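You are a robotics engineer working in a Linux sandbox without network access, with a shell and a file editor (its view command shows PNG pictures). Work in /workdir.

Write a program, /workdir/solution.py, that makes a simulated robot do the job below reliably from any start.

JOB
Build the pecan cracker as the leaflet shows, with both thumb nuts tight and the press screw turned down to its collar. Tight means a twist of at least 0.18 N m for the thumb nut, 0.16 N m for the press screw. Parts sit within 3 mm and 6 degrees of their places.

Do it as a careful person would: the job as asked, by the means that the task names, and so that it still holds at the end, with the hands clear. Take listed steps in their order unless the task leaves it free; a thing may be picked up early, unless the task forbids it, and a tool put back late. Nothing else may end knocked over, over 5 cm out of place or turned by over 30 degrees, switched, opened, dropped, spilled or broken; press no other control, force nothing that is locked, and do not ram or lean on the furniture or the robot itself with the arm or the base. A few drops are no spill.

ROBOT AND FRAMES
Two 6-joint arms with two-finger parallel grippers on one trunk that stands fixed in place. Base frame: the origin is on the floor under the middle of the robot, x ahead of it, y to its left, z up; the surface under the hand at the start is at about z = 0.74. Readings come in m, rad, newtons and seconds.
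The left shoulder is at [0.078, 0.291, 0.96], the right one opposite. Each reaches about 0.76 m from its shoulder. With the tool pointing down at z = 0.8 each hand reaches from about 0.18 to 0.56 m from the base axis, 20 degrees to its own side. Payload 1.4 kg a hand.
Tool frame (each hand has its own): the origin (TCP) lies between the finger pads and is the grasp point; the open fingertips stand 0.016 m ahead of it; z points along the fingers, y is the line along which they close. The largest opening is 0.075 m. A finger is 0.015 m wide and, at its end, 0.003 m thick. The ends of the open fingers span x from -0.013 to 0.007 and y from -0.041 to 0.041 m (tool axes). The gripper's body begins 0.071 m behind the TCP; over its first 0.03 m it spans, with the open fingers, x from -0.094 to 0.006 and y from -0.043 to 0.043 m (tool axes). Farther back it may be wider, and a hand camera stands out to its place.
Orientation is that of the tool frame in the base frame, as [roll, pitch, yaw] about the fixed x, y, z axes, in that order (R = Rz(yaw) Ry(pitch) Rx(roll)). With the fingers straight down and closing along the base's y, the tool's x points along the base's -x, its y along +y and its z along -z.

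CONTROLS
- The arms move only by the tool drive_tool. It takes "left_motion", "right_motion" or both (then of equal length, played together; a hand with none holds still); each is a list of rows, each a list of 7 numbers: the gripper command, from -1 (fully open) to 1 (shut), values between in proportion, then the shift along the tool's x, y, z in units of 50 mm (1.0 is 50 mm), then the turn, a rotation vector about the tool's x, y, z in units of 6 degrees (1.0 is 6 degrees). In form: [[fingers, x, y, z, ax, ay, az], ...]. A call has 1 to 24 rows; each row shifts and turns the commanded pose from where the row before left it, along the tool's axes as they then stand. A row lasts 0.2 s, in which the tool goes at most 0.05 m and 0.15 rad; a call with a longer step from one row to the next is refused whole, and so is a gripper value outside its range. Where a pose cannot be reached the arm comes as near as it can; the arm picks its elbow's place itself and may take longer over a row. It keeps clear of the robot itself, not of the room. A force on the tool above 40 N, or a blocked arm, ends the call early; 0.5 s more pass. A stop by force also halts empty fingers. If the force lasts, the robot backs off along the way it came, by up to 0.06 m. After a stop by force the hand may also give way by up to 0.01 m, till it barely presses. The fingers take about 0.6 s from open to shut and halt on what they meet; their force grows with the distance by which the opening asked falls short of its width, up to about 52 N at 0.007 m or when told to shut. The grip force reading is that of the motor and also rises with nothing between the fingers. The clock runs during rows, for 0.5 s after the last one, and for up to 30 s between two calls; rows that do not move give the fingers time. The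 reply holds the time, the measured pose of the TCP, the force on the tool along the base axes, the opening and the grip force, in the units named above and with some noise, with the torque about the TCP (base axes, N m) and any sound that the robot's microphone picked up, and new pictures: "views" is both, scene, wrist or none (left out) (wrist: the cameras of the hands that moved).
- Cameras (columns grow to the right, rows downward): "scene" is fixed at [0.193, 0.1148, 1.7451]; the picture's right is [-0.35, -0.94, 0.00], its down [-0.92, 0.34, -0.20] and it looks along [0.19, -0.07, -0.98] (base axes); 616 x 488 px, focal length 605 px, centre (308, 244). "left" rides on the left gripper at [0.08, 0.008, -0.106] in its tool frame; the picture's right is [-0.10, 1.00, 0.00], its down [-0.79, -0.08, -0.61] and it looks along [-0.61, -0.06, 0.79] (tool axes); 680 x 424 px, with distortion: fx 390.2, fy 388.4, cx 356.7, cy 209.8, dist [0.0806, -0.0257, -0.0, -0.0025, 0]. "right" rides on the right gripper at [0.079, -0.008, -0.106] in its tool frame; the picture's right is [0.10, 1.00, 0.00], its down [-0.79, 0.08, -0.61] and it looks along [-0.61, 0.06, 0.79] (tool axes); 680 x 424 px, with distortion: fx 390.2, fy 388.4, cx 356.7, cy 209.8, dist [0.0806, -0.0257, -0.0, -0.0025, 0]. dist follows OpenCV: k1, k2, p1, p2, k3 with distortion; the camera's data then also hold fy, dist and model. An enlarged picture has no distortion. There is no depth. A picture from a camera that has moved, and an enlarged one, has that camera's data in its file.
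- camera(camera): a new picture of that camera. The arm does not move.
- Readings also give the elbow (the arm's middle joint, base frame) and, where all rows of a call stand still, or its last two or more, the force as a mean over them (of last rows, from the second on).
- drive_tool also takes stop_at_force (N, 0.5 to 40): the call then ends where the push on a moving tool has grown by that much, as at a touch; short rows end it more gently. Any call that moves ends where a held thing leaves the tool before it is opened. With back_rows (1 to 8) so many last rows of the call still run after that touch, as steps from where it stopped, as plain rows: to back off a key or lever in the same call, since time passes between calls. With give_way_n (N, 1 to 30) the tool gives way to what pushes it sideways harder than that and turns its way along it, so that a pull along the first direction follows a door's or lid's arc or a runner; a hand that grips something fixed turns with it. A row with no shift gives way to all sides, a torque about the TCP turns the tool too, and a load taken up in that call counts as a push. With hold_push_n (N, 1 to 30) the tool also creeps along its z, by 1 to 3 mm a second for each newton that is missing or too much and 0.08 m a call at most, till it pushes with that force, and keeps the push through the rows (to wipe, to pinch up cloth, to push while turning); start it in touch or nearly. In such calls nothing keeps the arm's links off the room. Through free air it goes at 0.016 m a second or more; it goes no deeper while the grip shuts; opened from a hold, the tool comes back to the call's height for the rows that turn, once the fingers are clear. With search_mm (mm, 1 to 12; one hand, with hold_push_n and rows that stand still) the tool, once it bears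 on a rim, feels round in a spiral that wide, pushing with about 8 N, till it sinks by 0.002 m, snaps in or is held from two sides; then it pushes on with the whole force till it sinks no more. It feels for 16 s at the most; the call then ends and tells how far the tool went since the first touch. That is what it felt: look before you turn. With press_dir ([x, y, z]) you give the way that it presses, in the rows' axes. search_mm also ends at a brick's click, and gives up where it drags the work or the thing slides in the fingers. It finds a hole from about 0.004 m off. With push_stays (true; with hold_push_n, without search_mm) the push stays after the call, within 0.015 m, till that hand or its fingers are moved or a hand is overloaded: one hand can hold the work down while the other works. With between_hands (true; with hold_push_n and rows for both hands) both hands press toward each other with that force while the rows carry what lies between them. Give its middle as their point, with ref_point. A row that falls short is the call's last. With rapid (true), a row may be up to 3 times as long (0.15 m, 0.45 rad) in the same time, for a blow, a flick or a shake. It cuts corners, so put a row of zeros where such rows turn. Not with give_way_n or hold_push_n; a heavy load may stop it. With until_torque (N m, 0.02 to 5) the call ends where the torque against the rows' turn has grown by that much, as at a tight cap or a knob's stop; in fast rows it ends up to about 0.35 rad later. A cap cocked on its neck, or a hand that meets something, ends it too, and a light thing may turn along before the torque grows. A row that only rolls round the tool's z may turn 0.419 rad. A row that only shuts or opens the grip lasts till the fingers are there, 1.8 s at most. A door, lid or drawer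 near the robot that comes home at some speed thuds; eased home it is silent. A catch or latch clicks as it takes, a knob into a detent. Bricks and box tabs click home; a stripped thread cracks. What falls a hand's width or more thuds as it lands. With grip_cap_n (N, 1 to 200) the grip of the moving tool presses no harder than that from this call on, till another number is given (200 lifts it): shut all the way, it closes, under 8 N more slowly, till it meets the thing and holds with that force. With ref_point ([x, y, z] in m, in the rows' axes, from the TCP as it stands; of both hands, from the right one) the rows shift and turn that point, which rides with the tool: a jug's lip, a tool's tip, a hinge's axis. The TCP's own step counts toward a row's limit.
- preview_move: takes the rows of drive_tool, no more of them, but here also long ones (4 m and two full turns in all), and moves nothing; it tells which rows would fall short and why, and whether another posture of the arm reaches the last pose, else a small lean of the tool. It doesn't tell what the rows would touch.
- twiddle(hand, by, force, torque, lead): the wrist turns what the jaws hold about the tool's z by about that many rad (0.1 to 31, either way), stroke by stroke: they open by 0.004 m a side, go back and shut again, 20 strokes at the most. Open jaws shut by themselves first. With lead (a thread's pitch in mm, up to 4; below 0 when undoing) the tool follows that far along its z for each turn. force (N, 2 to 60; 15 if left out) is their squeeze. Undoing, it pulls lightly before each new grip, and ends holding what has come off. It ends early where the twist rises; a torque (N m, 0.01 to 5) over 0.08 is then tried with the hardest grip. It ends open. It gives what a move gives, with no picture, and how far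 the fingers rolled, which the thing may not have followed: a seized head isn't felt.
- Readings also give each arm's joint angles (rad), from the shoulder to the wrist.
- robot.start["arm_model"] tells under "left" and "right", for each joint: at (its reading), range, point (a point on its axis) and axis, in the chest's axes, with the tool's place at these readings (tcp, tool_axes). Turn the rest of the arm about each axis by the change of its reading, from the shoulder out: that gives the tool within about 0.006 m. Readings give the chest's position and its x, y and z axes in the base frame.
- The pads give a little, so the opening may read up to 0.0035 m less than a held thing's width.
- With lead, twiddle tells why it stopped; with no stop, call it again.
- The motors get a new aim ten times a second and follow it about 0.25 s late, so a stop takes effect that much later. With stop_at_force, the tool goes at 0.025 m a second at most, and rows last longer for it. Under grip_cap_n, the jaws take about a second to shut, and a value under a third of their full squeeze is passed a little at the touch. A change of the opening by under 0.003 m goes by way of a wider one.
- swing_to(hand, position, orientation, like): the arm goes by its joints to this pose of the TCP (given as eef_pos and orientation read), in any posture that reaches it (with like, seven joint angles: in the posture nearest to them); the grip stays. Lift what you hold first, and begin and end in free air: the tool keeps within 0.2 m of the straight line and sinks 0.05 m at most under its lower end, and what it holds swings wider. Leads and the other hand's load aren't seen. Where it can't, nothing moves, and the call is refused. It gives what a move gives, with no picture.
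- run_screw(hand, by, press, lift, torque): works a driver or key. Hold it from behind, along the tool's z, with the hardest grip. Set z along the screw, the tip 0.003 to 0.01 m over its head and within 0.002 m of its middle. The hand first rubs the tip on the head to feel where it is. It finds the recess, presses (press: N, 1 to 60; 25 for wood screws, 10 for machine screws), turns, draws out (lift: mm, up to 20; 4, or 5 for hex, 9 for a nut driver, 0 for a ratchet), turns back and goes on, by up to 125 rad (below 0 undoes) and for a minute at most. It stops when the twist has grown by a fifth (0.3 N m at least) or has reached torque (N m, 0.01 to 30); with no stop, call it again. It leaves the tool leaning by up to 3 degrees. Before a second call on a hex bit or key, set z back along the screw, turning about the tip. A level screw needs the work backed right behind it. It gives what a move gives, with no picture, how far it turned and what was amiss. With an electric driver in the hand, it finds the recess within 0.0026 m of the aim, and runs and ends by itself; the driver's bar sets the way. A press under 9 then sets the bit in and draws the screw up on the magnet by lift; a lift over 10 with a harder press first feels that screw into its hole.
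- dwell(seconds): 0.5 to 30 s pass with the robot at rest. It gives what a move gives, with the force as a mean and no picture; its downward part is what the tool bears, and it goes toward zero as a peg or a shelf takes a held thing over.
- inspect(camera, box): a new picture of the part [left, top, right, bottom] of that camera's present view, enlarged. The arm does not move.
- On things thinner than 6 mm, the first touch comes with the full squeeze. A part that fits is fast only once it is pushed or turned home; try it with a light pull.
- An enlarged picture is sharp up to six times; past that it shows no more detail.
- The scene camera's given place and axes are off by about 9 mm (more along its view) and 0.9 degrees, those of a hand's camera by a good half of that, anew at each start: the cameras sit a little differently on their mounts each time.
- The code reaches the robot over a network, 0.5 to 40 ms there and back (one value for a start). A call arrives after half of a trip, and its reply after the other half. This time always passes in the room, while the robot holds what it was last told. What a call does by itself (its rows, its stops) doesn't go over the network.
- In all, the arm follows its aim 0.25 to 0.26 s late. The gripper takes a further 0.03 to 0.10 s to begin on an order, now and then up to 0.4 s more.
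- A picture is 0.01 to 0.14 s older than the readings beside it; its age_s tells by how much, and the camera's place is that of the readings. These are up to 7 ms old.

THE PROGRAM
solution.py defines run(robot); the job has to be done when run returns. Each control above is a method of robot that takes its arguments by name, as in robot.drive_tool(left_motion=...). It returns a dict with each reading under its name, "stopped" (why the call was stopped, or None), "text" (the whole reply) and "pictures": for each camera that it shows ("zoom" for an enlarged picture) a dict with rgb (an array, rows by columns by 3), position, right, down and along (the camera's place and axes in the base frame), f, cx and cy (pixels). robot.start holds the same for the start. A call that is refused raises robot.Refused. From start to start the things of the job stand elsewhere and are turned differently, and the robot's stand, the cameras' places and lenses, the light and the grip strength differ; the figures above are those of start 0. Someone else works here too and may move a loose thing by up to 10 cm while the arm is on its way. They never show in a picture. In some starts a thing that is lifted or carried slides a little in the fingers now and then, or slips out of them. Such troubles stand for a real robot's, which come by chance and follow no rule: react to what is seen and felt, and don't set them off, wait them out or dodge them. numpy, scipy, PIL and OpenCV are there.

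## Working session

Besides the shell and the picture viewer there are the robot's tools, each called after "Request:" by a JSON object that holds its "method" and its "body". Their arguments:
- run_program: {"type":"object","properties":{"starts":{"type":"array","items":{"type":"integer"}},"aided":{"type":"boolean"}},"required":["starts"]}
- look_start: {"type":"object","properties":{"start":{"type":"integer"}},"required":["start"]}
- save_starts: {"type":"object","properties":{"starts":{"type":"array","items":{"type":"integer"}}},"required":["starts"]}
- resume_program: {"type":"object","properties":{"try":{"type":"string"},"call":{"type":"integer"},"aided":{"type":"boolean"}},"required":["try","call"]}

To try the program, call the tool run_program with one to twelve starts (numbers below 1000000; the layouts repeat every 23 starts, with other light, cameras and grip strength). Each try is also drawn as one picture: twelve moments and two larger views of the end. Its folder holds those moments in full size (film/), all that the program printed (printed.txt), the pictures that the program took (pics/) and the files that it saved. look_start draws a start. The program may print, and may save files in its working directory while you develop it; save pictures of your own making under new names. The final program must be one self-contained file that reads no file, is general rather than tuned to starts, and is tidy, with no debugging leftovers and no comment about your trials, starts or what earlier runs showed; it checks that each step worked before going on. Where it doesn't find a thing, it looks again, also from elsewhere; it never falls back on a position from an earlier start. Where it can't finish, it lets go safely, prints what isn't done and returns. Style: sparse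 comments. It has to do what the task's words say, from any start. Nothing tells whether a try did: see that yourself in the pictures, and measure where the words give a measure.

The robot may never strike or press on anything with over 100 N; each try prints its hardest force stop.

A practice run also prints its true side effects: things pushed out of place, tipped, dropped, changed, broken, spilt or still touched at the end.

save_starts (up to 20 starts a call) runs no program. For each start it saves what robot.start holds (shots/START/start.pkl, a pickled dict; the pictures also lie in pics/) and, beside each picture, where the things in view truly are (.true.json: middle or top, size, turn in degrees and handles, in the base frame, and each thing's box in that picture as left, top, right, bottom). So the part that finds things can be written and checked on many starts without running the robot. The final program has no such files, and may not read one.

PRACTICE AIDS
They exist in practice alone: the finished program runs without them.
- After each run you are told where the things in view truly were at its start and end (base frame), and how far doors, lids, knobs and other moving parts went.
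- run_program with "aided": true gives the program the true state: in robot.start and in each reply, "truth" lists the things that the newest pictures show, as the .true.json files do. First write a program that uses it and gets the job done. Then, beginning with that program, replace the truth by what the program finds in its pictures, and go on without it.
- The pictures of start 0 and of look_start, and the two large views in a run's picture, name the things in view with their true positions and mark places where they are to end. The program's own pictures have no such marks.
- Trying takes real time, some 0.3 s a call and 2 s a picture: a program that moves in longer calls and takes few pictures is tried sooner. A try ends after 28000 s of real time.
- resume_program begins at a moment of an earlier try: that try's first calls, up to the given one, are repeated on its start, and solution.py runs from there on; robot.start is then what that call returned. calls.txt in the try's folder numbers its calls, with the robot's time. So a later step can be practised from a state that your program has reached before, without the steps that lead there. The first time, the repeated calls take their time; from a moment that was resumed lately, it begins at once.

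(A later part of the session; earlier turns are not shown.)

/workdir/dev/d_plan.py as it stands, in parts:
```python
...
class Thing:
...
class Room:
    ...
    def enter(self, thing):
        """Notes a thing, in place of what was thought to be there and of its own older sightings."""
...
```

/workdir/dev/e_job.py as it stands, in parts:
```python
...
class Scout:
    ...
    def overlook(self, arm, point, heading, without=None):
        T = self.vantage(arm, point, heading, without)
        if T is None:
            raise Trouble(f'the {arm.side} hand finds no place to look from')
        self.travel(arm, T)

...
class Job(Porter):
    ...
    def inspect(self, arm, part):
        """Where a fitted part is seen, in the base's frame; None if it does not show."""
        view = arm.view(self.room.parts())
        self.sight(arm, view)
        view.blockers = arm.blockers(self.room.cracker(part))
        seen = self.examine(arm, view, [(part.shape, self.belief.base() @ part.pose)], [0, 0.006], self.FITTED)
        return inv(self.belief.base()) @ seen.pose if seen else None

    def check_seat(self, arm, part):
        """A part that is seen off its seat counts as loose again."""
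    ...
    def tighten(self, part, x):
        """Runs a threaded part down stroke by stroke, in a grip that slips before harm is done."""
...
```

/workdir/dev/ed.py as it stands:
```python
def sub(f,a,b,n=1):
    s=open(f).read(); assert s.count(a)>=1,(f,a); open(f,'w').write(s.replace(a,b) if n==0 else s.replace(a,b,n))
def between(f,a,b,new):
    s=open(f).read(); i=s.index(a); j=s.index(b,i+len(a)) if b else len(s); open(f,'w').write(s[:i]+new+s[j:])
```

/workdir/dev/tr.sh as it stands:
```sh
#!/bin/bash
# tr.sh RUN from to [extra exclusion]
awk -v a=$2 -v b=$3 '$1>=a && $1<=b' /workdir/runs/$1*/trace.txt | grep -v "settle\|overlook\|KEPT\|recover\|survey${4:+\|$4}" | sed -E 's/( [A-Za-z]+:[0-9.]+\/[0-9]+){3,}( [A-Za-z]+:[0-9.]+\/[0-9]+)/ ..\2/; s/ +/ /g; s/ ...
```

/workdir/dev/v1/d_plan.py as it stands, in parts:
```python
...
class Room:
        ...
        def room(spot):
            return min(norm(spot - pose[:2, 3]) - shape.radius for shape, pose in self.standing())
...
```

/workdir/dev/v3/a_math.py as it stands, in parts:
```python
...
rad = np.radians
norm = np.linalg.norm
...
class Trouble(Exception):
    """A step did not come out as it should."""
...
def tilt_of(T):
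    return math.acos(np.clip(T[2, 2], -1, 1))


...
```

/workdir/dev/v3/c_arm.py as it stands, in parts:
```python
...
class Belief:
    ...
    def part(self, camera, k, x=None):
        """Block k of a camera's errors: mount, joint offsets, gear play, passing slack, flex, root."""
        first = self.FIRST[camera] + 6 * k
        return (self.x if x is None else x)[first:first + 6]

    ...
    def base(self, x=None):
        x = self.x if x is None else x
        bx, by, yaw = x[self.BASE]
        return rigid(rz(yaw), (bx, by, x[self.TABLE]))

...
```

```bash
cd /workdir/dev; ./tr.sh 029_start0 526 760 'sight\|trace' | cut -c1-200 | head -90
```

```text
 526 mount Screw 0
 526 fetch Screw T[468. 98. 829.]
 526 confirm left Screw[279.83 -4.49 747.31] 5.180
 531 exam left Screw:0.98/100 Screw:0.96/100 OK [277.12 -6.57 747.43] d [-2.72 -2.08 0.12 -0.07 0.09 60.15] | press screw err [-2.86 -0.5 7.93] tilt 0 yaw -0.1
 533 plan Grip(2.9 left p14 take297 put44 sw150)
 533 pick Screw[277.16 -6.45 747.43] Grip(2.9 left p14 take297 put44 sw150)
 538 exam left Screw:0.87/132 Screw:0.87/133 OK [277.72 -5.01 746.3 ] d [ 0.56 1.44 -1.13 -0.17 0.2 0.44] | press screw err [-2.15 1.09 6.8 ] tilt 0 yaw 0.4
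 541 exam left Screw:0.90/143 Screw:0.92/143 OK [276.1 -6.99 745.73] d [-1.85 -2.16 -0.57 -0.35 0.15 -0.1 ] | press screw err [-3.8 -0.76 6.23] tilt 0 yaw 0.3
 546 shut 200 0.0459 52.9
 549 DROP Screw [301.81 -21.6 890.49]
 550 SOUND ['heard: thud']
 551 shut 200 0.0002 40.3
 551 TROUBLE the press screw is not between the fingers
 553 mount Screw 0
 553 fetch Screw T[468. 98. 829.]
 557 exam scene .. Screw:0.45/80 NO [ 779.87 -224.9 745.39] ax [-0.92 -0.05 0.38] 20 | oak block err [340.25 -36.96 -0.32] tilt 0 yaw -12.0
 558 exam scene .. Screw:0.95/97 OK [301.02 -22.79 750.03] ax [ 0. -0. 1.] 20 | press screw err [-3.94 2.17 10.53] tilt 0 yaw -0.3
 558 confirm left Screw[301.08 -22.86 750.03] 5.353
 562 exam left Screw:0.93/100 Screw:0.99/99 OK [301.86 -23.91 747.45] ax [0. 0. 1.] 20 | press screw err [-3.14 1.11 7.95] tilt 0 yaw -0.2
 564 plan Grip(2.9 left p14 take307 put44 sw150)
 564 pick Screw[301.86 -23.88 747.45] Grip(2.9 left p14 take307 put44 sw150)
 569 exam left Screw:0.88/135 Screw:0.86/135 OK [300.4 -24. 746.13] d [-1.46 -0.13 -1.32 -0.26 0.27 0.31] | press screw err [-4.42 1.16 6.63] tilt 0 yaw 0.1
 572 exam left Screw:0.90/144 Screw:0.92/145 OK [300.75 -25.21 746.01] d [ 0.05 -1.5 -0.12 -0.33 0.13 0.07] | press screw err [-4.17 0. 6.51] tilt 0 yaw 0.2
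 575 shut 200 0.0459 52.1
 581 exam left Screw:0.94/144 Screw:0.96/144 OK [388.14 136.82 894.3 ] d [-0.12 -0.95 -0.45 -0.39 -0.17 0.06] | press screw err [-3.42 1.56 1.7 ] tilt 4 yaw 0.5
 586 DROP Screw [451.1 112.18 886.06]
 587 SOUND ['heard: thud']
 588 shut 200 0.0 40.0
 588 TROUBLE the press screw is not between the fingers
 590 mount Screw 0
 590 fetch Screw T[468. 98. 829.]
 593 exam scene .. Screw:0.46/125 NO [ 694.41 -186.96 746.89] ax [ 0.25 -0.94 0.21] 20 | oak block err [298.74 -32.38 -5.08] tilt 0 yaw 13.2
 594 exam scene .. Screw:0.72/152 OK [455.23 112.21 744.84] ax [-0.78 0.63 0.03] 20 | press screw err [ 0.02 0.71 -18.19] tilt 91 yaw -27.2
 594 confirm left Screw[455.23 112.21 744.84] -0.444
 597 exam left .. Screw:0.50/142 NO [459.88 110.37 738.27] ax [-0.78 0.62 0.11] 20 | press screw err [ 4.64 -1.54 -21.48] tilt 91 yaw -20.5
 598 exam left .. Screw:0.43/125 NO [442.24 104.65 745.21] ax [-0.59 0.76 0.27] 20 | press screw err [-5.83 -1.8 -8.59] tilt 91 yaw 27.2
 601 exam scene .. Screw:0.49/169 NO [ 679.16 -190.24 743.28] ax [-0. -0.94 0.35] 20 | oak block err [274.02 -35.38 -3.63] tilt 0 yaw -25.2
 602 exam scene .. Screw:0.72/152 OK [454.53 111.95 748.15] ax [-0.78 0.63 0.02] 20 | press screw err [ -0.59 0.55 -15.03] tilt 91 yaw -29.2
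 602 confirm left Screw[454.53 111.95 748.15] -0.445
 605 exam left .. Screw:0.57/89 OK [354.28 191.14 748.17] ax [ 0.79 -0.58 0.2 ] 20 | press screw err [-42.1 34.39 -8.34] tilt 91 yaw -18.9
 606 plan Grip(21.1 left p40 take-30 put-30 sw0)
 606 pick Screw[354.28 191.14 748.17] Grip(21.1 left p40 take-30 put-30 sw0)
 611 exam left Screw:0.57/95 Screw:0.87/97 OK [348.87 194.56 757.99] d [ -5.41 3.42 9.83 37.93 -21.21 3.78] | press screw err [-48.03 36.13 -2.81] tilt 91 yaw -9.5
 615 exam left Screw:0.68/128 Screw:0.79/126 OK [349.72 190.35 760.19] d [ 0.85 -4.21 2.2 0.42 2.67 0.79] | press screw err [-46.74 32.31 -2.15] tilt 91 yaw -18.5
 619 shut 200 0.0463 51.9
 620 set_aside left
 620 place T[287. -38. 748.] tilt 78
 625 exam left Screw:0.62/125 Screw:0.70/125 OK [280.82 -29.03 762.52] d [-1.11 1.92 0.45 0.57 0.02 0.29] | press screw err [-13.21 53.87 -4.16] tilt 98 yaw 6.6
 635 sink [-172.15 147.9 13.61 23.64 -72.95] h-71  F [-2.5, 4.1, 7.6] T [0.17, 0.11, 0.02] w 46.3/51.6
 635 let_go left Screw
 638 confirm right Screw[289.81 -42.5 753.47] 1.714
 645 exam right Screw:0.91/137 Screw:0.72/140 Screw:0.85/144 OK [ 320.15 -178.92 750.64] ax [-0.18 0.93 0.31] 20 | press screw err [-1.61 1.06 6.32] tilt 72 yaw 20.6
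 648 plan Grip(0.7 left p24 take-81 put-81 sw0)
 648 pick Screw[ 320.15 -178.92 750.64] Grip(0.7 left p24 take-81 put-81 sw0)
 653 exam left Screw:0.86/140 Screw:0.90/141 OK [ 318.34 -180.24 752.99] d [-1.81 -1.31 2.36 -0.31 -1.53 -0.45] | press screw err [-3.45 -0.14 8.3 ] tilt 72 yaw 20.3
 657 exam left Screw:0.93/111 Screw:0.86/117 OK [ 317.18 -180.08 751.88] d [-1.17 0.16 -1.11 -0.72 0.14 -0.15] | press screw err [-4.5 0.18 6.76] tilt 72 yaw 20.3
 660 exam left Screw:0.97/97 Screw:0.99/97 OK [ 317.52 -179.98 751.08] d [ 0.34 0.1 -0.8 0.32 0.08 0.11] | press screw err [-4.21 0.21 6.17] tilt 72 yaw 20.3
 664 shut 200 0.045 52.1
 665 set_aside left
 665 place T[300. 20. 740.] tilt 0
 671 exam left Screw:0.80/83 Screw:0.80/83 OK [298.01 22.39 753.27] d [ 0.84 -0.86 -0.77 0.08 -0.33 -0.79] | press screw err [-0.94 0.3 4.75] tilt 2 yaw 0.1
 674 sink [-111.88 147.63 4.3 -1.32 0.23] h75  F [-2.3, 1.5, 5.2] T [0.2, 0.04, 0.03] w 44.6/51.2
 674 let_go left Screw
 677 confirm left Screw[301.69 16.59 744.16] 4.781
 682 exam left Screw:0.95/101 Screw:0.97/101 OK [302.66 19.98 747.31] ax [-0. 0. 1.] 20 | press screw err [-2.36 1.02 7.81] tilt 0 yaw 0.5
 684 plan Grip(3.0 left p14 take274 put44 sw150)
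 684 pick Screw[302.62 20.06 747.31] Grip(3.0 left p14 take274 put44 sw150)
 689 exam left Screw:0.86/133 Screw:0.89/133 OK [302.39 21.43 745.61] d [-0.23 1.38 -1.7 -0.05 0.1 0.14] | press screw err [-2.54 2.47 6.11] tilt 0 yaw 0.6
 692 exam left Screw:0.90/144 Screw:0.92/143 OK [301.46 19.41 745.23] d [-1.05 -2.08 -0.37 -0.28 0.13 -0.03] | press screw err [-3.46 0.6 5.73] tilt 0 yaw 0.6
 694 shut 200 0.0458 51.8
 695 insert Grip(3.0 left p14 take274 put44 sw150) 0
 700 exam left Screw:0.94/144 Screw:0.93/143 OK [388.64 134.83 895.23] d [ 1.31 -0.76 0.02 -0.59 -0.25 0.06] | press screw err [-3.93 2. 1.64] tilt 4 yaw 0.4
 706 exam left Screw:0.88/144 Screw:0.90/144 OK [465.3 96.6 856.66] d [ 0.31 0.31 -0.09 0.26 -0.31 -0.35] | press screw err [-4.45 -0.69 1.16] tilt 0 yaw 0.2
 715 sink [ 0.2 0.31 114.14 0.23 -0.42] h45  F [-0.3, -0.1, 0.7] T [0.02, 0.04, 0.01] w 45.8/52.1
 718 feel_way_in [-0.8 -4.47 45.96 -0.47 0.61] h46  F [-1.2, 0.3, -2.2] T [-0.02, 0.01, 0.02] w 45.8/52.0
 718 start_thread left T[466. 97. 905.] . 2.618
 720 TROUBLE the thread of the press screw has not taken
 722 set_aside left
 722 place T[ 300. -100. 740.] tilt 0
 726 exam left Screw:0.93/144 Screw:0.92/144 OK [297.7 -96.77 758.33] d [-0.01 0.09 0.05 0.04 -0.07 0.25] | press screw err [-3. 1.88 4.83] tilt 1 yaw 0.2
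 729 sink [-228.26 126.87 5.92 -0.37 0.28] h-66  F [-2.3, 3.7, 4.7] T [0.01, 0.02, -0.02] w 45.8/51.3
 729 let_go left Screw
 732 mount Screw 0
 732 fetch Screw T[468. 98. 829.]
 732 confirm left Screw[ 299.57 -101.54 745.8 ] 5.127
 736 exam left Screw:0.88/131 Screw:0.91/130 OK [ 300.04 -100.84 747.78] ax [0.01 0. 1. ] 20 | press screw err [-2.75 0.26 8.28] tilt 0 yaw 0.5
 738 plan Grip(2.8 left p14 take294 put44 sw150)
 738 pick Screw[ 300.39 -100.66 747.78] Grip(2.8 left p14 take294 put44 sw150)
 743 exam left Screw:0.87/136 Screw:0.86/134 OK [299.74 -99.36 746.71] d [-0.66 1.3 -1.07 0.04 0.3 60.08] | press screw err [-3.09 1.71 7.21] tilt 0 yaw 0.6
 747 exam left Screw:0.94/143 Screw:0.90/141 OK [ 298.7 -101.24 746.13] d [-1.34 -2. -0.58 -0.31 0.22 0.02] | press screw err [-4.16 -0.03 6.63] tilt 0 yaw 0.6
```

View /workdir/runs/029_start0/film.png

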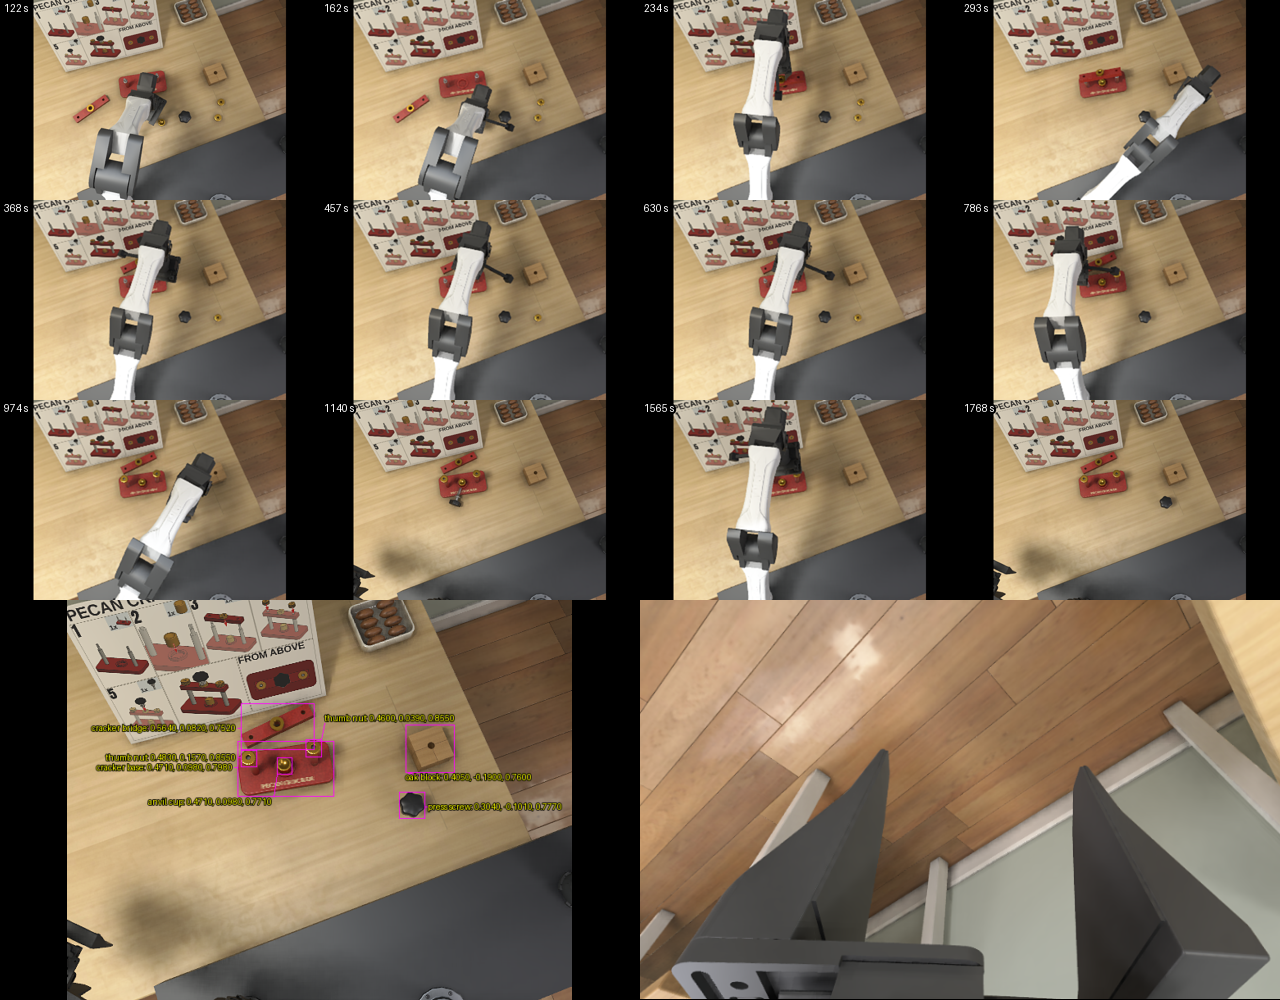

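```bash
cd /workdir/dev; ls ../runs/029_start0/film ../runs/025_start0/film; head -5 ../runs/029_start0/calls.txt; grep -n "" ../runs/025_start0/calls.txt | sed -n '139p;168p;185p;200p;210p'; ./tr.sh 025_start0 120 215 'trace\|xx' | cut -c1-170 | head -60; python3 - <<'E'
import cv2,glob,numpy as np
fs=sorted(glob.glob('/workdir/runs/029_start0/film/*'))[2:6]+sorted(glob.glob('/workdir/runs/025_start0/film/*'))[3:7]
ims=[cv2.resize(cv2.imread(f)[90:290,170:370],None,fx=2,fy=2,interpolation=cv2.INTER_CUBIC) for f in fs]
for im,f in zip(ims,fs): cv2.putText(im,f.split('/')[3]+' '+f.split('/')[-1],(5,15),0,.5,(0,255,0))
cv2.imwrite('/tmp/m.png',np.vstack([np.hstack(ims[:4]),np.hstack(ims[4:])]))
E
```

```text
../runs/025_start0/film:
00_0s.png
01_42s.png
02_81s.png
03_131s.png
04_197s.png
05_310s.png
06_432s.png
07_629s.png
08_742s.png
09_918s.png
10_1081s.png
11_1308s.png

../runs/029_start0/film:
00_122s.png
01_162s.png
02_234s.png
03_293s.png
04_368s.png
05_457s.png
06_630s.png
07_786s.png
08_974s.png
09_1140s.png
10_1565s.png
11_1768s.png
1 0.8 s swing_to
2 1.5 s swing_to
3 6.3 s drive_tool
4 11.7 s drive_tool
5 12.4 s drive_tool
139:139 228.2 s drive_tool
168:168 265.2 s inspect
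185:185 294.3 s drive_tool
200:200 317.7 s drive_tool
210:210 334.1 s drive_tool
 122 sight left 0.93/244 True s3.9 [-0.91 0.79 -0.28 0.13 -0.05 -0.13] 
 123 exam left Cup:0.82/104 Cup:0.86/98 OK [469.13 97.47 754.91] d [ 0.44 -0. -2.6 -0.39 0.85 0. ] | anvil cup err [-0.68 -0.44 -3.09] tilt 0 yaw -0.0
 123 inspect model [ 0. 0. 18.] seen [ 0.08 -0.43 15.4 0.76 0.54 0. ]
 123 mount Bridge 0
 123 fetch Bridge T[469. 97. 830.]
 123 confirm left Bridge[445.83 321.89 738.98] 0.231
 126 exam left Bridge:0.97/220 Bridge:0.97/220 OK [444.84 327.62 737.67] d [-0.99 5.73 -1.31 0.14 0.05 0.17] | cracker bridge err [-3.15 1.59 -2.33] tilt 0 yaw -0.4
 128 plan Grip(1.2 left p14 take14 put-13 sw0)
 128 pick Bridge[444.84 327.62 737.67] Grip(1.2 left p14 take14 put-13 sw0)
 133 exam left Bridge:0.88/214 Bridge:0.90/214 OK [444.63 326.7 738.44] d [-0.22 -0.92 0.77 0.33 0.22 0.06] | cracker bridge err [-3.33 0.63 -1.56] tilt 0 yaw -0.3
 136 exam left Bridge:0.86/207 Bridge:0.88/208 OK [444.89 327. 738.03] d [ 0.26 0.31 -0.41 0.41 0.31 0.18] | cracker bridge err [-3.05 0.92 -1.97] tilt 0 yaw -0.2
 138 shut 200 0.0284 51.7
 139 insert Grip(1.2 left p14 take14 put-13 sw0) 0
 142 sight left 0.99/74 True s3.0 [-0.71 0.9 0.32 0.03 -0.02 -0.12] | cracker base err [-2.3 -0.51 -0.01] tilt 0 yaw -0.2
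 144 exam left Bridge:0.85/198 Bridge:0.85/197 OK [435.78 102.04 889.88] d [ 0.11 -0.1 0.41 0.76 0.68 -0.09] | cracker bridge err [-2.3 0.26 -0.51] tilt 14 yaw -0.1
 147 sight left 0.89/141 True s3.5 [ 0.66 -0.26 0.61 0.06 -0.08 0.18] | cracker base err [-2.5 -0.4 0.05] tilt 0 yaw -0.2
 150 exam left Bridge:0.83/198 Bridge:0.84/198 OK [464.11 99.58 856.88] d [-0.14 0.01 0.09 0.02 -0.14 0.03] | cracker bridge err [-2.67 0.46 -1.12] tilt 0 yaw -0.2
 151 sight left 0.89/141 True s7.0 [ 1.16 0.97 -0.58 0.21 -0.07 0.04] | cracker base err [-2.55 -0.51 0.03] tilt 0 yaw -0.1
 156 sight left 0.89/128 True s7.8 [-0.75 0.64 0.06 0.19 -0.1 -0. ] | cracker base err [-2.58 -0.32 0.1 ] tilt 0 yaw -0.2
 160 sight left 0.91/129 True s2.6 [-0.03 0.19 -0.27 0.15 -0.11 0.05] | cracker base err [-2.64 -0.24 0.15] tilt 0 yaw -0.2
 161 sink [ 0.46 0.52 111.66 0.64 -0.33] h-13  F [-1.7, 0.9, -0.5] T [0.02, 0.05, 0.04] w 28.4/52.1
 162 let_go left Bridge
 165 check_seat left Bridge[ 0. 0. 90.5]
 167 sight left 0.87/158 True s5.4 [-0.07 -0.06 -0.87 0.27 0.01 -0.02] 
 168 exam left Bridge:0.85/172 Bridge:0.84/172 OK [468.26 97.74 829.73] d [-0.09 -0.05 -0.47 0.15 0.36 -0.04] | cracker bridge err [-2.66 -0.3 -1.27] tilt 0 yaw -0.2
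 168 inspect model [ 0. 0. 90.5] seen [-0.06 0.08 90.03 0.38 -0.08 -0.04]
 168 mount Nut -0.060
 168 fetch Nut T[457. 39. 853.]
 168 confirm left Nut[ 283.03 -175.91 739.61] -1.132
 171 exam left Cup:0.48/120 Nut:0.90/208 Nut:0.92/208 OK [ 286.97 -174.47 746.92] d [3.94 1.44 7.32 0.01 0.06 0.83] | thumb nut err [-3.02 -3.48 7.42] tilt 0 yaw 2.3
 173 plan Grip(4.0 left p14 take-54 put57 sw180)
 173 pick Nut[ 286.97 -174.47 746.92] Grip(4.0 left p14 take-54 put57 sw180)
 178 exam left Nut:0.78/207 Nut:0.95/207 OK [ 287.71 -172.19 745.68] d [ 0.74 2.29 -1.25 0.09 0.06 0.04] | thumb nut err [-2.28 -1.2 6.18] tilt 0 yaw 2.3
 182 exam left Nut:0.84/206 Nut:0.88/209 OK [ 285.08 -174.22 745.33] d [-2.63 -2.03 -0.35 0.03 -0.02 -0.31] | thumb nut err [-4.92 -3.22 5.83] tilt 0 yaw 2.0
 184 shut 200 0.0271 51.6
 185 insert Grip(4.0 left p14 take-54 put57 sw180) -0.060
 189 sight left 0.82/112 True s19.8 [-2.09 1.86 -0.47 -0.08 0.17 -0.45] | cracker base err [-2.82 -0.02 0.21] tilt 0 yaw -0.2
 191 exam left Nut:0.82/180 Nut:0.85/178 OK [461.04 60.4 894.79] d [ 0.73 0.64 -1.38 3.19 5.98 13.6 ] | thumb nut err [-1.98 -0.68 -1.48] tilt 23 yaw 2.2
 194 sight left 0.75/76 True s2.9 [ 0.38 -0.92 0.43 -0.11 -0.1 -0.14] | cracker base err [-2.74 -0.1 0.21] tilt 0 yaw -0.2
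 197 exam left Nut:0.76/182 Nut:0.87/176 OK [454.45 39.89 861.26] d [-0.55 -0.23 0.43 0.48 1.02 1.17] | thumb nut err [-2.33 -0.19 -0.25] tilt 1 yaw 3.5
 198 sight left 0.90/77 True s1.5 [-0.14 -0.24 0.37 0.09 -0.11 -0.04] | cracker base err [-2.71 -0.16 0.2 ] tilt 0 yaw -0.2
 201 sight left 0.91/76 True s2.4 [ 0.1 -0.14 0.57 0.14 -0.11 -0.04] | cracker base err [-2.72 -0.22 0.19] tilt 0 yaw -0.2
 202 sink [-59.84 0.4 114.39 0.26 0.15] h58  F [-0.8, 1.6, 1.8] T [0.28, 0.59, 0.02] w 27.1/52.1
 203 start_thread left T[455. 37. 876.] . 3.142
 207 let_go left Nut
 210 tighten Nut[-60. 0. 113.5] -0.060
 211 plan Grip(3.2 left p14 take57 put57 sw180)
 215 sight left 0.91/139 True s2.5 [ 0.98 0.11 -0.33 0.07 0.05 0.07] | cracker base err [-2.6 -0.27 0.15] tilt 0 yaw -0.2
```

View /tmp/m.png

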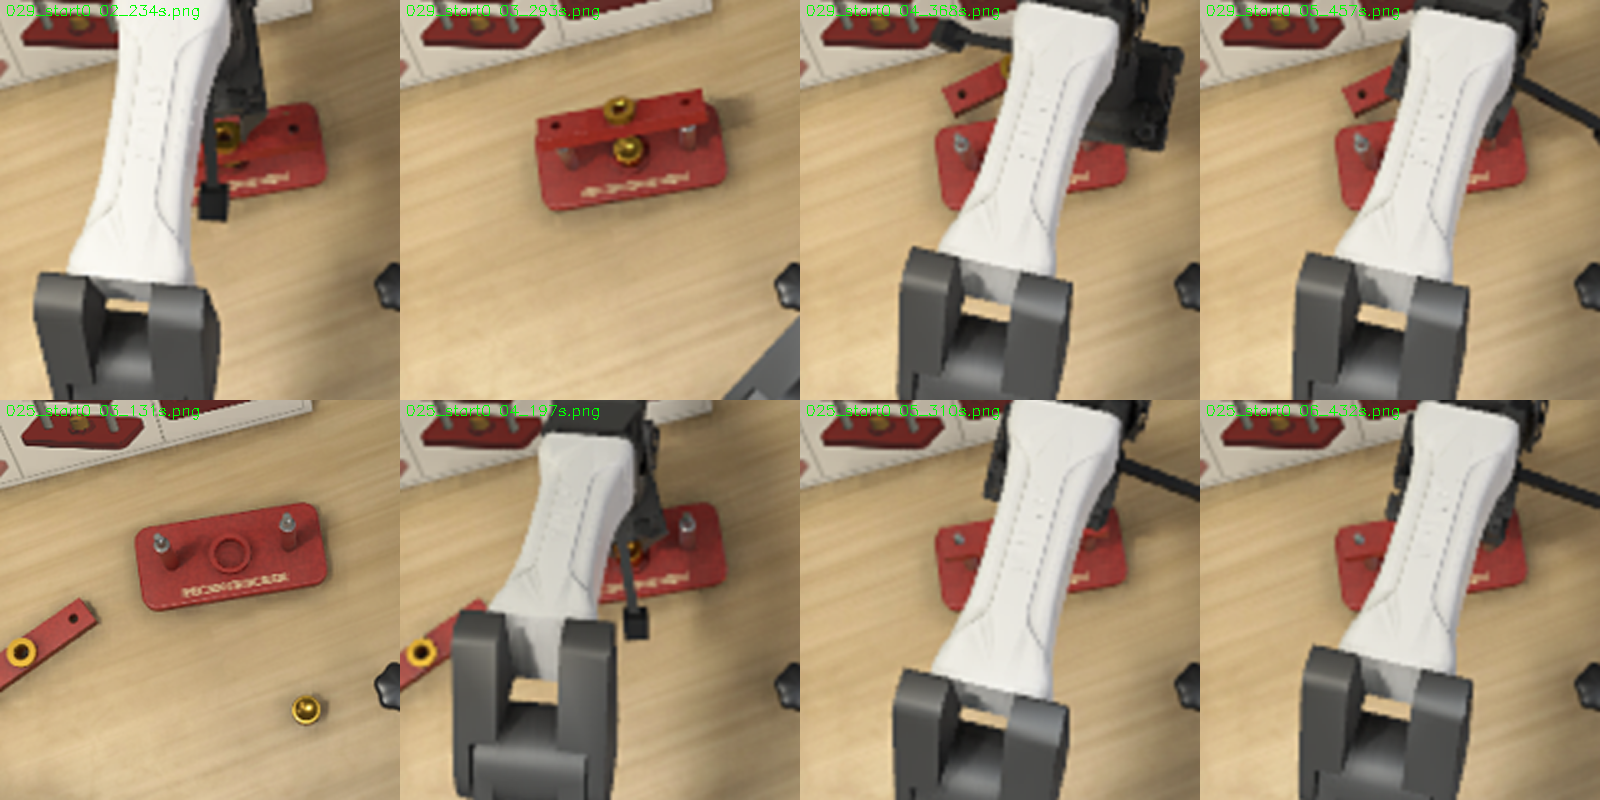

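```bash
cd /workdir/dev; cat > p4.py <<'E'
from ed import *
between('e_job.py', '    def check_seat(', '    def tighten(', '''    def check_seat(self, arm, part):
        """A part that is not seen on its seat counts as loose again."""
        point = (self.belief.base() @ part.pose)[:3, 3]
        for turn in (0, -0.7, 0.7):
            self.overlook(arm, point, self.grip.put + turn, part)
            pose = self.inspect(arm, part)
            if pose is not None and norm(pose[:2, 3]) < 0.003 and pose[2, 3] < part.pose[2, 3] + 0.004 and tilt_of(pose) < rad(5):
                return
        self.room.fitted.remove(part)
        self.room.enter(Thing(part.shape, self.belief.base() @ part.pose, arm))
        raise Trouble(f'the {part.shape.name} is not on its seat')

''')
E
python3 p4.py; ./mk.sh x_dev.py
```

```text
(no output)
```

Request:
{"method": "run_program", "body": {"starts": [1,4,5,6,8,10], "aided": true}}

```text
start 1: the program ran to its end; ended at 1439 s after 770 calls; force stops 0; side effects: none; picture: runs/030_start1/film.png
truly, at the start (base frame, m): cracker base middle [0.429, 0.037, 0.798], turned -81.0 degrees; anvil cup middle [0.264, 0.042, 0.753], turned -116.0 degrees; cracker bridge middle [0.37, 0.296, 0.752], turned 139.0 degrees; thumb nut middle [0.294, -0.026, 0.748], turned -89.0 degrees; thumb nut middle [0.322, -0.232, 0.748], turned 67.0 degrees; press screw middle [0.602, -0.138, 0.777], turned 137.0 degrees; oak block middle [0.455, -0.24, 0.76], turned -90.0 degrees; cracker leaflet middle [0.655, 0.137, 0.873], turned -98.0 degrees
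truly, at the end (base frame, m): cracker base middle [0.429, 0.037, 0.798], turned -81.0 degrees; anvil cup middle [0.429, 0.036, 0.771], turned 156.0 degrees; cracker bridge middle [0.429, 0.036, 0.843], turned 98.0 degrees; thumb nut middle [0.42, 0.096, 0.855], turned 22.0 degrees; thumb nut middle [0.438, -0.023, 0.855], turned 85.0 degrees; press screw middle [0.429, 0.036, 0.857], turned -168.0 degrees; oak block middle [0.455, -0.24, 0.76], turned -90.0 degrees; berry sprig middle [0.538, 0.656, 0.786], turned -90.0 degrees
Setback: the anvil cup is not where it was

start 4: the program ran to its end; ended at 594 s after 170 calls; force stops 0; side effects: none; picture: runs/030_start4/film.png
truly, at the start (base frame, m): cracker base middle [0.467, 0.049, 0.798], turned 50.0 degrees; anvil cup middle [0.317, 0.085, 0.753], turned 41.0 degrees; cracker bridge middle [0.392, 0.349, 0.752], turned 2.0 degrees; thumb nut middle [0.294, -0.161, 0.748], turned 122.0 degrees; thumb nut middle [0.303, 0.008, 0.748], turned 111.0 degrees; press screw middle [0.587, -0.167, 0.777], turned 9.0 degrees; oak block middle [0.455, -0.19, 0.76], turned -90.0 degrees
truly, at the end (base frame, m): cracker base middle [0.467, 0.049, 0.798], turned 50.0 degrees; anvil cup middle [0.467, 0.049, 0.771], turned 15.0 degrees; cracker bridge middle [0.418, 0.299, 0.752], turned 3.0 degrees; thumb nut middle [0.294, -0.161, 0.748], turned 122.0 degrees; thumb nut middle [0.303, 0.008, 0.748], turned 111.0 degrees; press screw middle [0.587, -0.167, 0.777], turned 9.0 degrees; berry sprig middle [0.538, 0.706, 0.786], turned -90.0 degrees; oak block middle [0.455, -0.19, 0.76], turned -90.0 degrees
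Setback: the bridge is not where it was
Setback: the bridge is out of reach
Setback: the bridge is out of reach
Setback: the bridge is out of reach
Setback: the bridge is out of reach
Setback: the bridge is out of reach
Setback: the bridge is out of reach
Setback: the bridge is out of reach
Setback: the bridge is out of reach
Not done: the bridge on the posts, the first thumb nut tight, the second thumb nut tight, the press screw down to its collar

start 5: the program ran to its end; ended at 1310 s after 690 calls; force stops 0; side effects: none; picture: runs/030_start5/film.png
truly, at the start (base frame, m): cracker base middle [0.395, -0.087, 0.798], turned 80.0 degrees; anvil cup middle [0.25, -0.007, 0.753], turned 28.0 degrees; cracker bridge middle [0.346, 0.166, 0.752], turned -17.0 degrees; thumb nut middle [0.218, -0.071, 0.748], turned 73.0 degrees; thumb nut middle [0.499, -0.059, 0.748], turned 92.0 degrees; press screw middle [0.458, -0.339, 0.777], turned 47.0 degrees; oak block middle [0.405, -0.24, 0.76], turned -90.0 degrees; whole pecan middle [0.668, -0.229, 0.755], turned -4.0 degrees; whole pecan middle [0.674, -0.281, 0.754], turned 177.0 degrees; whole pecan middle [0.689, -0.231, 0.754], turned 2.0 degrees; whole pecan middle [0.698, -0.281, 0.754], turned 177.0 degrees; square dish middle [0.705, -0.255, 0.754], turned -90.0 degrees; whole pecan middle [0.712, -0.231, 0.754], turned 3.0 degrees; cracker leaflet middle [0.714, 0.05, 0.873], turned -75.0 degrees; whole pecan middle [0.721, -0.279, 0.754], turned -177.0 degrees; whole pecan middle [0.735, -0.229, 0.754], turned -3.0 degrees
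truly, at the end (base frame, m): cracker base middle [0.395, -0.087, 0.798], turned 79.0 degrees; anvil cup middle [0.395, -0.088, 0.771], turned -64.0 degrees; cracker bridge middle [0.395, -0.087, 0.843], turned -100.0 degrees; thumb nut middle [0.384, -0.146, 0.855], turned 87.0 degrees; thumb nut middle [0.406, -0.028, 0.855], turned 147.0 degrees; press screw middle [0.395, -0.087, 0.857], turned -157.0 degrees; oak block middle [0.405, -0.24, 0.76], turned -90.0 degrees
Setback: the thumb nut is not where it was

start 6: the program ran to its end; ended at 1683 s after 837 calls; force stops 0; side effects: none; picture: runs/030_start6/film.png
truly, at the start (base frame, m): cracker base middle [0.497, 0.086, 0.798], turned 57.0 degrees; anvil cup middle [0.357, 0.019, 0.753], turned 15.0 degrees; cracker bridge middle [0.424, 0.336, 0.752], turned -83.0 degrees; thumb nut middle [0.315, 0.085, 0.748], turned -169.0 degrees; thumb nut middle [0.599, -0.059, 0.748], turned 93.0 degrees; press screw middle [0.429, -0.219, 0.777], turned -178.0 degrees; oak block middle [0.505, -0.14, 0.76], turned -90.0 degrees
truly, at the end (base frame, m): cracker base middle [0.497, 0.086, 0.798], turned 57.0 degrees; anvil cup middle [0.497, 0.087, 0.771], turned 43.0 degrees; cracker bridge middle [0.496, 0.086, 0.843], turned -123.0 degrees; thumb nut middle [0.464, 0.036, 0.855], turned -72.0 degrees; thumb nut middle [0.53, 0.136, 0.855], turned 106.0 degrees; press screw middle [0.496, 0.086, 0.857], turned -125.0 degrees
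Setback: the thumb nut is not where it was
Setback: the thread of the thumb nut has not taken
Setback: the thread of the thumb nut has not taken

start 8: the program ran to its end; ended at 457 s after 220 calls; force stops 0; side effects: none; picture: runs/030_start8/film.png
truly, at the start (base frame, m): cracker base middle [0.505, 0.046, 0.798], turned -53.0 degrees; anvil cup middle [0.453, 0.41, 0.753], turned 97.0 degrees; cracker bridge middle [0.504, 0.312, 0.752], turned 0.0 degrees; thumb nut middle [0.272, -0.236, 0.748], turned 123.0 degrees; thumb nut middle [0.373, -0.032, 0.748], turned 140.0 degrees; press screw middle [0.343, -0.102, 0.777], turned 148.0 degrees; oak block middle [0.393, -0.124, 0.76], turned -82.0 degrees
truly, at the end (base frame, m): cracker base middle [0.505, 0.046, 0.798], turned -53.0 degrees; anvil cup middle [0.505, 0.047, 0.771], turned 31.0 degrees; cracker bridge middle [0.305, 0.184, 0.752], turned -87.0 degrees; thumb nut middle [0.272, -0.236, 0.748], turned 123.0 degrees; thumb nut middle [0.373, -0.032, 0.748], turned 140.0 degrees; press screw middle [0.343, -0.102, 0.777], turned 148.0 degrees; berry sprig middle [0.538, 0.706, 0.786], turned -90.0 degrees; oak block middle [0.393, -0.124, 0.76], turned -82.0 degrees
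Setback: the way is out of reach of the left arm
Setback: the way is out of reach of the left arm
Setback: the way is out of reach of the left arm
Setback: the base is not where it was
Setback: the way is out of reach of the left arm
Setback: the way is out of reach of the left arm
Setback: the left arm was stopped in row 10 (left hand): the held thing left the tool; the commanded pose is now the measured one
Setback: the bridge is not between the fingers
Setback: the bridge is out of reach
Setback: the bridge is out of reach
Not done: the bridge on the posts, the first thumb nut tight, the second thumb nut tight, the press screw down to its collar

start 10: the program ran to its end; ended at 667 s after 239 calls; force stops 0; side effects: none; picture: runs/030_start10/film.png
truly, at the start (base frame, m): cracker base middle [0.51, 0.033, 0.798], turned 155.0 degrees; anvil cup middle [0.333, 0.142, 0.753], turned -158.0 degrees; cracker bridge middle [0.46, 0.231, 0.752], turned -130.0 degrees; thumb nut middle [0.239, -0.118, 0.748], turned 75.0 degrees; thumb nut middle [0.309, -0.062, 0.748], turned 56.0 degrees; press screw middle [0.55, -0.095, 0.777], turned 111.0 degrees; oak block middle [0.455, -0.14, 0.76], turned -90.0 degrees; whole pecan middle [0.718, -0.129, 0.755], turned -4.0 degrees
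truly, at the end (base frame, m): cracker base middle [0.51, 0.033, 0.798], turned 155.0 degrees; anvil cup middle [0.51, 0.032, 0.771], turned -150.0 degrees; cracker bridge middle [0.338, 0.181, 0.752], turned -145.0 degrees; thumb nut middle [0.239, -0.118, 0.748], turned 75.0 degrees; thumb nut middle [0.309, -0.062, 0.748], turned 56.0 degrees; press screw middle [0.55, -0.095, 0.777], turned 111.0 degrees
Setback: the base is not where it was
Setback: the base is not where it was
Setback: the way is out of reach of the left arm
Setback: the way is out of reach of the left arm
Setback: the way is out of reach of the left arm
Setback: the bridge is out of reach
Setback: the bridge is not where it was
Setback: the bridge is out of reach
Setback: the bridge is not where it was
Setback: the bridge is out of reach
Setback: the bridge is out of reach
Not done: the bridge on the posts, the first thumb nut tight, the second thumb nut tight, the press screw down to its collar
```

```bash
cd /workdir/dev; for s in 4; do echo "== $s"; ./tr.sh 030_start$s 105 175 'sight\|trace' | cut -c1-200 | head -40; done
```

```text
== 4
 107 exam left Bridge:0.90/220 Bridge:0.95/220 OK [387.94 358.19 740.12] d [-10.24 8.06 3.18 0.03 0. -0.53] | cracker bridge err [-4.06 9.18 0.12] tilt 0 yaw 0.6
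 109 plan Grip(1.5 left p14 take90 put318 sw0)
 109 pick Bridge[387.94 358.18 740.12] Grip(1.5 left p14 take90 put318 sw0)
 113 exam left Bridge nothing 0.03 [387.94 358.18 740.12]
 113 TROUBLE the bridge is not where it was
 116 mount Bridge 0
 116 fetch Bridge T[467. 58. 830.]
 119 exam scene .. Bridge:0.97/225 OK [413.63 308.44 739.38] ax [-0. 0. 1.] 72 | cracker bridge err [-4.38 9.47 -0.62] tilt 0 yaw 1.1
 120 exam scene .. Bridge:0.88/40 OK [454.74 84.33 762.83] ax [-0. -0. -1.] 249 | anvil cup err [-12.26 35.33 -20.17] tilt 0 yaw 35.6
 121 exam scene Screw:0.51/154 Screw:0.41/156 NO [ 748.73 -186.69 739.81] d [ 10.71 -17.42 0.32 -0.03 -0.01 28.05] | press screw err [161.72 -19.67 0.31] tilt 0 yaw -10.9
 122 exam scene Screw:0.43/137 Screw:0.23/140 NO [ 703.38 -379.49 739.96] d [ 5.92 12.76 0.47 0. 0.01 30.8 ] | press screw err [ 116.38 -212.49 0.46] tilt 0 yaw -8.2
 122 confirm left Bridge[454.74 84.33 762.83] -0.500
 125 exam left .. Bridge:0.64/45 OK [468.51 54.59 755.29] ax [ 0.74 -0.67 0.11] 248 | anvil cup err [ 10.36 -2.42 -14.43] tilt 0 yaw 32.3
 126 exam left Screw:0.32/122 Screw:0.19/138 NO [ 531.67 -373.49 740.02] d [ 6.8 17.45 0.53 0.01 -0.02 -3.11] | oak block err [ 76.66 -183.49 17.52] tilt 0 yaw -3.1
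 126 TROUBLE the bridge is out of reach
 128 mount Bridge 0
 128 fetch Bridge T[467. 58. 830.]
 128 confirm left Bridge[468.51 54.59 755.29] -0.541
 131 exam left .. Bridge:0.87/38 OK [474.42 36.03 762.29] ax [-0. -0. -1.] 248 | anvil cup err [ 7.42 -12.97 -20.71] tilt 0 yaw 36.1
 132 exam left .. Bridge:0.33/72 NO [705.51 168.65 749.44] ax [ 0.83 -0.53 -0.17] 73 | cracker leaflet err [ -20.48 22.35 -125.58] tilt 0 yaw -48.8
 132 TROUBLE the bridge is out of reach
 134 mount Bridge 0
 134 fetch Bridge T[467. 58. 830.]
 134 confirm left Bridge[474.42 36.03 762.29] -0.567
 137 exam left .. Bridge:0.85/39 OK [476.66 33.4 762.93] ax [-0. -0. -1.] 248 | anvil cup err [ 9.66 -15.6 -20.07] tilt 0 yaw 36.1
 137 TROUBLE the bridge is out of reach
 139 mount Bridge 0
 139 fetch Bridge T[467. 58. 830.]
 139 confirm left Bridge[476.66 33.4 762.93] -0.569
 142 exam left .. Bridge:0.85/39 OK [474.25 34.18 763.13] ax [-0. -0. -1.] 248 | anvil cup err [ 7.25 -14.82 -19.87] tilt 0 yaw 35.6
 143 exam left .. Nut:0.39/241 NO [738.15 166.22 734.54] ax [0. 0. 1.] 73 | cracker leaflet err [ 2.17 26.22 -129.96] tilt 0 yaw 3.8
 143 TROUBLE the bridge is out of reach
 145 mount Bridge 0
 145 fetch Bridge T[467. 58. 830.]
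 145 confirm left Bridge[474.25 34.18 763.13] -0.571
 148 exam left .. Bridge:0.82/40 OK [476.2 32.71 763.1 ] ax [-0. -0. -1.] 248 | anvil cup err [ 9.2 -16.29 -19.9 ] tilt 0 yaw 35.7
 149 exam left .. Bridge:0.43/68 NO [698.98 167.6 753.28] ax [ 0.95 -0.3 0. ] 73 | cracker leaflet err [ -25.57 24.01 -119.69] tilt 0 yaw -35.4
 149 TROUBLE the bridge is out of reach
 151 mount Bridge 0
 151 fetch Bridge T[467. 58. 830.]
```

```bash
cd /workdir/dev; for s in 8; do echo "== $s"; ./tr.sh 030_start$s 110 230 'trace' | cut -c1-180 | head -90; done
```

```text
== 8
 111 plan Grip(1.9 left p14 take72 put18 sw0)
 111 pick Bridge[497.03 312.12 739.73] Grip(1.9 left p14 take72 put18 sw0)
 116 exam left Bridge:0.92/206 Bridge:0.92/207 OK [497.24 311.54 739.75] d [ 0.22 -0.58 0.02 -0.16 0.1 0.02] | cracker bridge err [-6.74 -0.43 -0.25] tilt 0 yaw 0.3
 119 exam left Bridge:0.90/204 Bridge:0.90/204 OK [497.56 311.23 739.69] d [ 0.3 -0.35 -0.06 -0.13 0.02 0.08] | cracker bridge err [-6.44 -0.75 -0.31] tilt 0 yaw 0.4
 122 shut 200 0.0276 49.9
 123 insert Grip(1.9 left p14 take72 put18 sw0) 0
 126 sight left 0.93/87 True s0.7 [ 0.14 -0.27 0.58 0. 0.08 -0.03] | cracker base err [-7.21 -1.88 0.09] tilt 0 yaw -0.2
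 128 exam left Bridge:0.80/198 Bridge:0.79/198 OK [448.38 33.61 878.99] d [-0.13 -0.09 -3.46 -0.03 -0.07 -1.6 ] | cracker bridge err [-6.71 -2.22 -0.05] tilt 4 yaw 0.3
 129 TROUBLE the way is out of reach of the left arm
 130 mount Bridge 0
 130 insert Grip(1.9 left p14 take72 put18 sw0) 0
 132 sight left 0.96/73 True s0.7 [ 0.19 -0.23 0.59 -0. 0.08 -0.01] | cracker base err [-7.18 -1.92 0.08] tilt 0 yaw -0.2
 134 exam left Bridge:0.78/198 Bridge:0.81/198 OK [449.13 33.86 875. ] d [ 0.07 0.04 -0.08 -0.01 -0.02 -0.03] | cracker bridge err [-6.83 -2.07 -0.04] tilt 4 yaw 0.2
 135 TROUBLE the way is out of reach of the left arm
 136 mount Bridge 0
 136 insert Grip(1.9 left p14 take72 put18 sw0) 0
 138 sight left 0.97/70 True s2.2 [ 0.79 -0.4 0.89 -0.01 0.04 -0.01] | cracker base err [-7.12 -1.97 0.05] tilt 0 yaw -0.2
 140 exam left Bridge:0.76/198 Bridge:0.77/198 OK [447.1 34.34 876.26] d [ 0.01 0. -0.02 -0.02 0.03 -0.01] | cracker bridge err [-5.86 -2.61 0.22] tilt 4 yaw 0.3
 141 TROUBLE the way is out of reach of the left arm
 142 set_aside left
 142 place T[300. 180. 740.] tilt 0
 146 exam left Bridge:0.95/197 Bridge:0.91/197 OK [296.07 181.35 758.02] d [-0.07 -0.03 -0.01 -0.24 -0.17 -0.14] | cracker bridge err [-6.82 -0.64 1.02] tilt 0 yaw -0.1
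 149 sink [-226.67 -76.8 1.33 0.18 -0.07] h-59  F [-3.2, 1.3, 8.4] T [-0.02, 0.26, 0.01] w 27.6/49.8
 149 let_go left Bridge
 152 mount Bridge 0
 152 fetch Bridge T[498. 44. 830.]
 152 confirm left Bridge[300.57 179.48 740.88] -0.988
 156 exam left .. Bridge:1.00/220 OK [299.01 180.29 740.43] ax [-0. -0. 1.] 72 | cracker bridge err [-8. -0.72 0.43] tilt 0 yaw -0.2
 158 plan Grip(1.8 left p14 take-57 put23 sw0)
 158 pick Bridge[299. 180.28 740.43] Grip(1.8 left p14 take-57 put23 sw0)
 163 exam left Bridge:0.81/213 Bridge:0.93/214 OK [300. 179.66 741.21] d [ 1. -0.62 0.79 0.17 0.01 -0.04] | cracker bridge err [-7. -1.38 1.21] tilt 0 yaw -0.3
 167 exam left Bridge:0.80/208 Bridge:0.88/208 OK [300.1 179.87 741.67] d [ 0.1 0.25 0.46 0.15 -0.04 0.18] | cracker bridge err [-6.9 -1.16 1.67] tilt 0 yaw -0.1
 170 shut 200 0.0276 49.9
 171 insert Grip(1.8 left p14 take-57 put23 sw0) 0
 174 sight left 0.97/86 True s2.0 [0.86 0.08 0.65 0. 0.01 0.01] | cracker base err [-7.06 -2.01 0.04] tilt 0 yaw -0.2
 176 exam left Bridge:0.81/196 Bridge:0.80/196 OK [451.11 26.78 882.39] d [ 0.52 0.3 -1.47 0.07 0.24 0.26] | cracker bridge err [-6.92 -1.92 -0.66] tilt 4 yaw -0.4
 179 sight left 0.18/124 False s2.0 [ 0.03 0.05 -0.16 0.02 0.01 0. ] | cracker base err [-7.06 -2.01 0.04] tilt 0 yaw -0.2
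 179 TROUBLE the base is not where it was
 181 mount Bridge 0
 181 insert Grip(1.8 left p14 take-57 put23 sw0) 0
 183 sight left 0.98/83 True s2.1 [ 0.87 0.15 0.68 0. 0.02 -0.04] | cracker base err [-6.93 -2.11 0.02] tilt 0 yaw -0.2
 185 exam left Bridge:0.82/196 Bridge:0.79/196 OK [451.42 28.53 879.29] d [ 0.77 0.06 0.05 0.17 -2.02 0.17] | cracker bridge err [-7.05 -2.26 -0.72] tilt 2 yaw -0.3
 186 TROUBLE the way is out of reach of the left arm
 187 mount Bridge 0
 187 insert Grip(1.8 left p14 take-57 put23 sw0) 0
 189 sight left 0.96/91 True s1.7 [ 0.84 -0.07 0.49 -0.01 0.02 0.02] | cracker base err [-6.84 -2.18 0.01] tilt 0 yaw -0.2
 191 exam left Bridge:0.83/197 Bridge:0.79/197 OK [453.43 28.91 880.48] d [ 0.08 0.09 -0.06 0.02 -0.13 -0.01] | cracker bridge err [-6.05 -1.84 -0.53] tilt 2 yaw -0.0
 192 TROUBLE the way is out of reach of the left arm
 194 set_aside left
 194 place T[300. 180. 740.] tilt 0
 196 STOPPED drive_tool stopped in row 10 (left hand): the held thing left the tool; the commanded pose is now the measured one
 196 SOUND ['heard: thud']
 197 TROUBLE the left arm was stopped in row 10 (left hand): the held thing left the tool; the commanded pose is now the measured one
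 197 mount Bridge 0
 197 insert Grip(1.8 left p14 take-57 put23 sw0) 0
 200 sight left 0.95/100 True s0.2 [ 0.02 0.05 0.07 -0. 0.09 -0.03] | cracker base err [-6.82 -2.2 0.01] tilt 0 yaw -0.2
 200 TROUBLE the bridge is not between the fingers
 202 mount Bridge 0
 202 fetch Bridge T[498. 44. 830.]
 206 exam scene .. Bridge:0.97/90 OK [298.62 181.31 763.63] ax [-0. 0. -1.] 72 | cracker bridge err [-6.39 -2.68 -0.37] tilt 180 yaw -0.1
 207 exam scene .. Bridge:0.88/40 OK [528.39 48.92 763.16] ax [-0. 0. -1.] 249 | anvil cup err [ 23.39 1.92 -19.84] tilt 0 yaw -84.2
 207 confirm left Bridge[528.39 48.92 763.16] -0.492
 211 exam left .. Bridge:0.72/36 OK [498.09 82.63 765.34] ax [-0. 0. -1.] 248 | anvil cup err [ -6.91 35.63 -17.66] tilt 0 yaw -84.2
 211 TROUBLE the bridge is out of reach
 213 mount Bridge 0
 213 fetch Bridge T[498. 44. 830.]
 213 confirm left Bridge[498.09 82.63 765.34] -0.460
 216 exam left .. Bridge:0.72/36 OK [507.27 73.13 762.25] ax [ 0. 0. -1.] 248 | anvil cup err [ 2.27 26.13 -20.75] tilt 0 yaw -84.5
 217 exam left Screw:0.29/174 Screw:0.15/168 NO [ 456.27 -210.34 740.26] d [-4. 25.84 0.75 0.01 0.03 52.67] | oak block err [ 63.29 -86.34 17.76] tilt 0 yaw -15.3
 217 TROUBLE the bridge is out of reach
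 220 END 456.6 cpu 177.019891181
```

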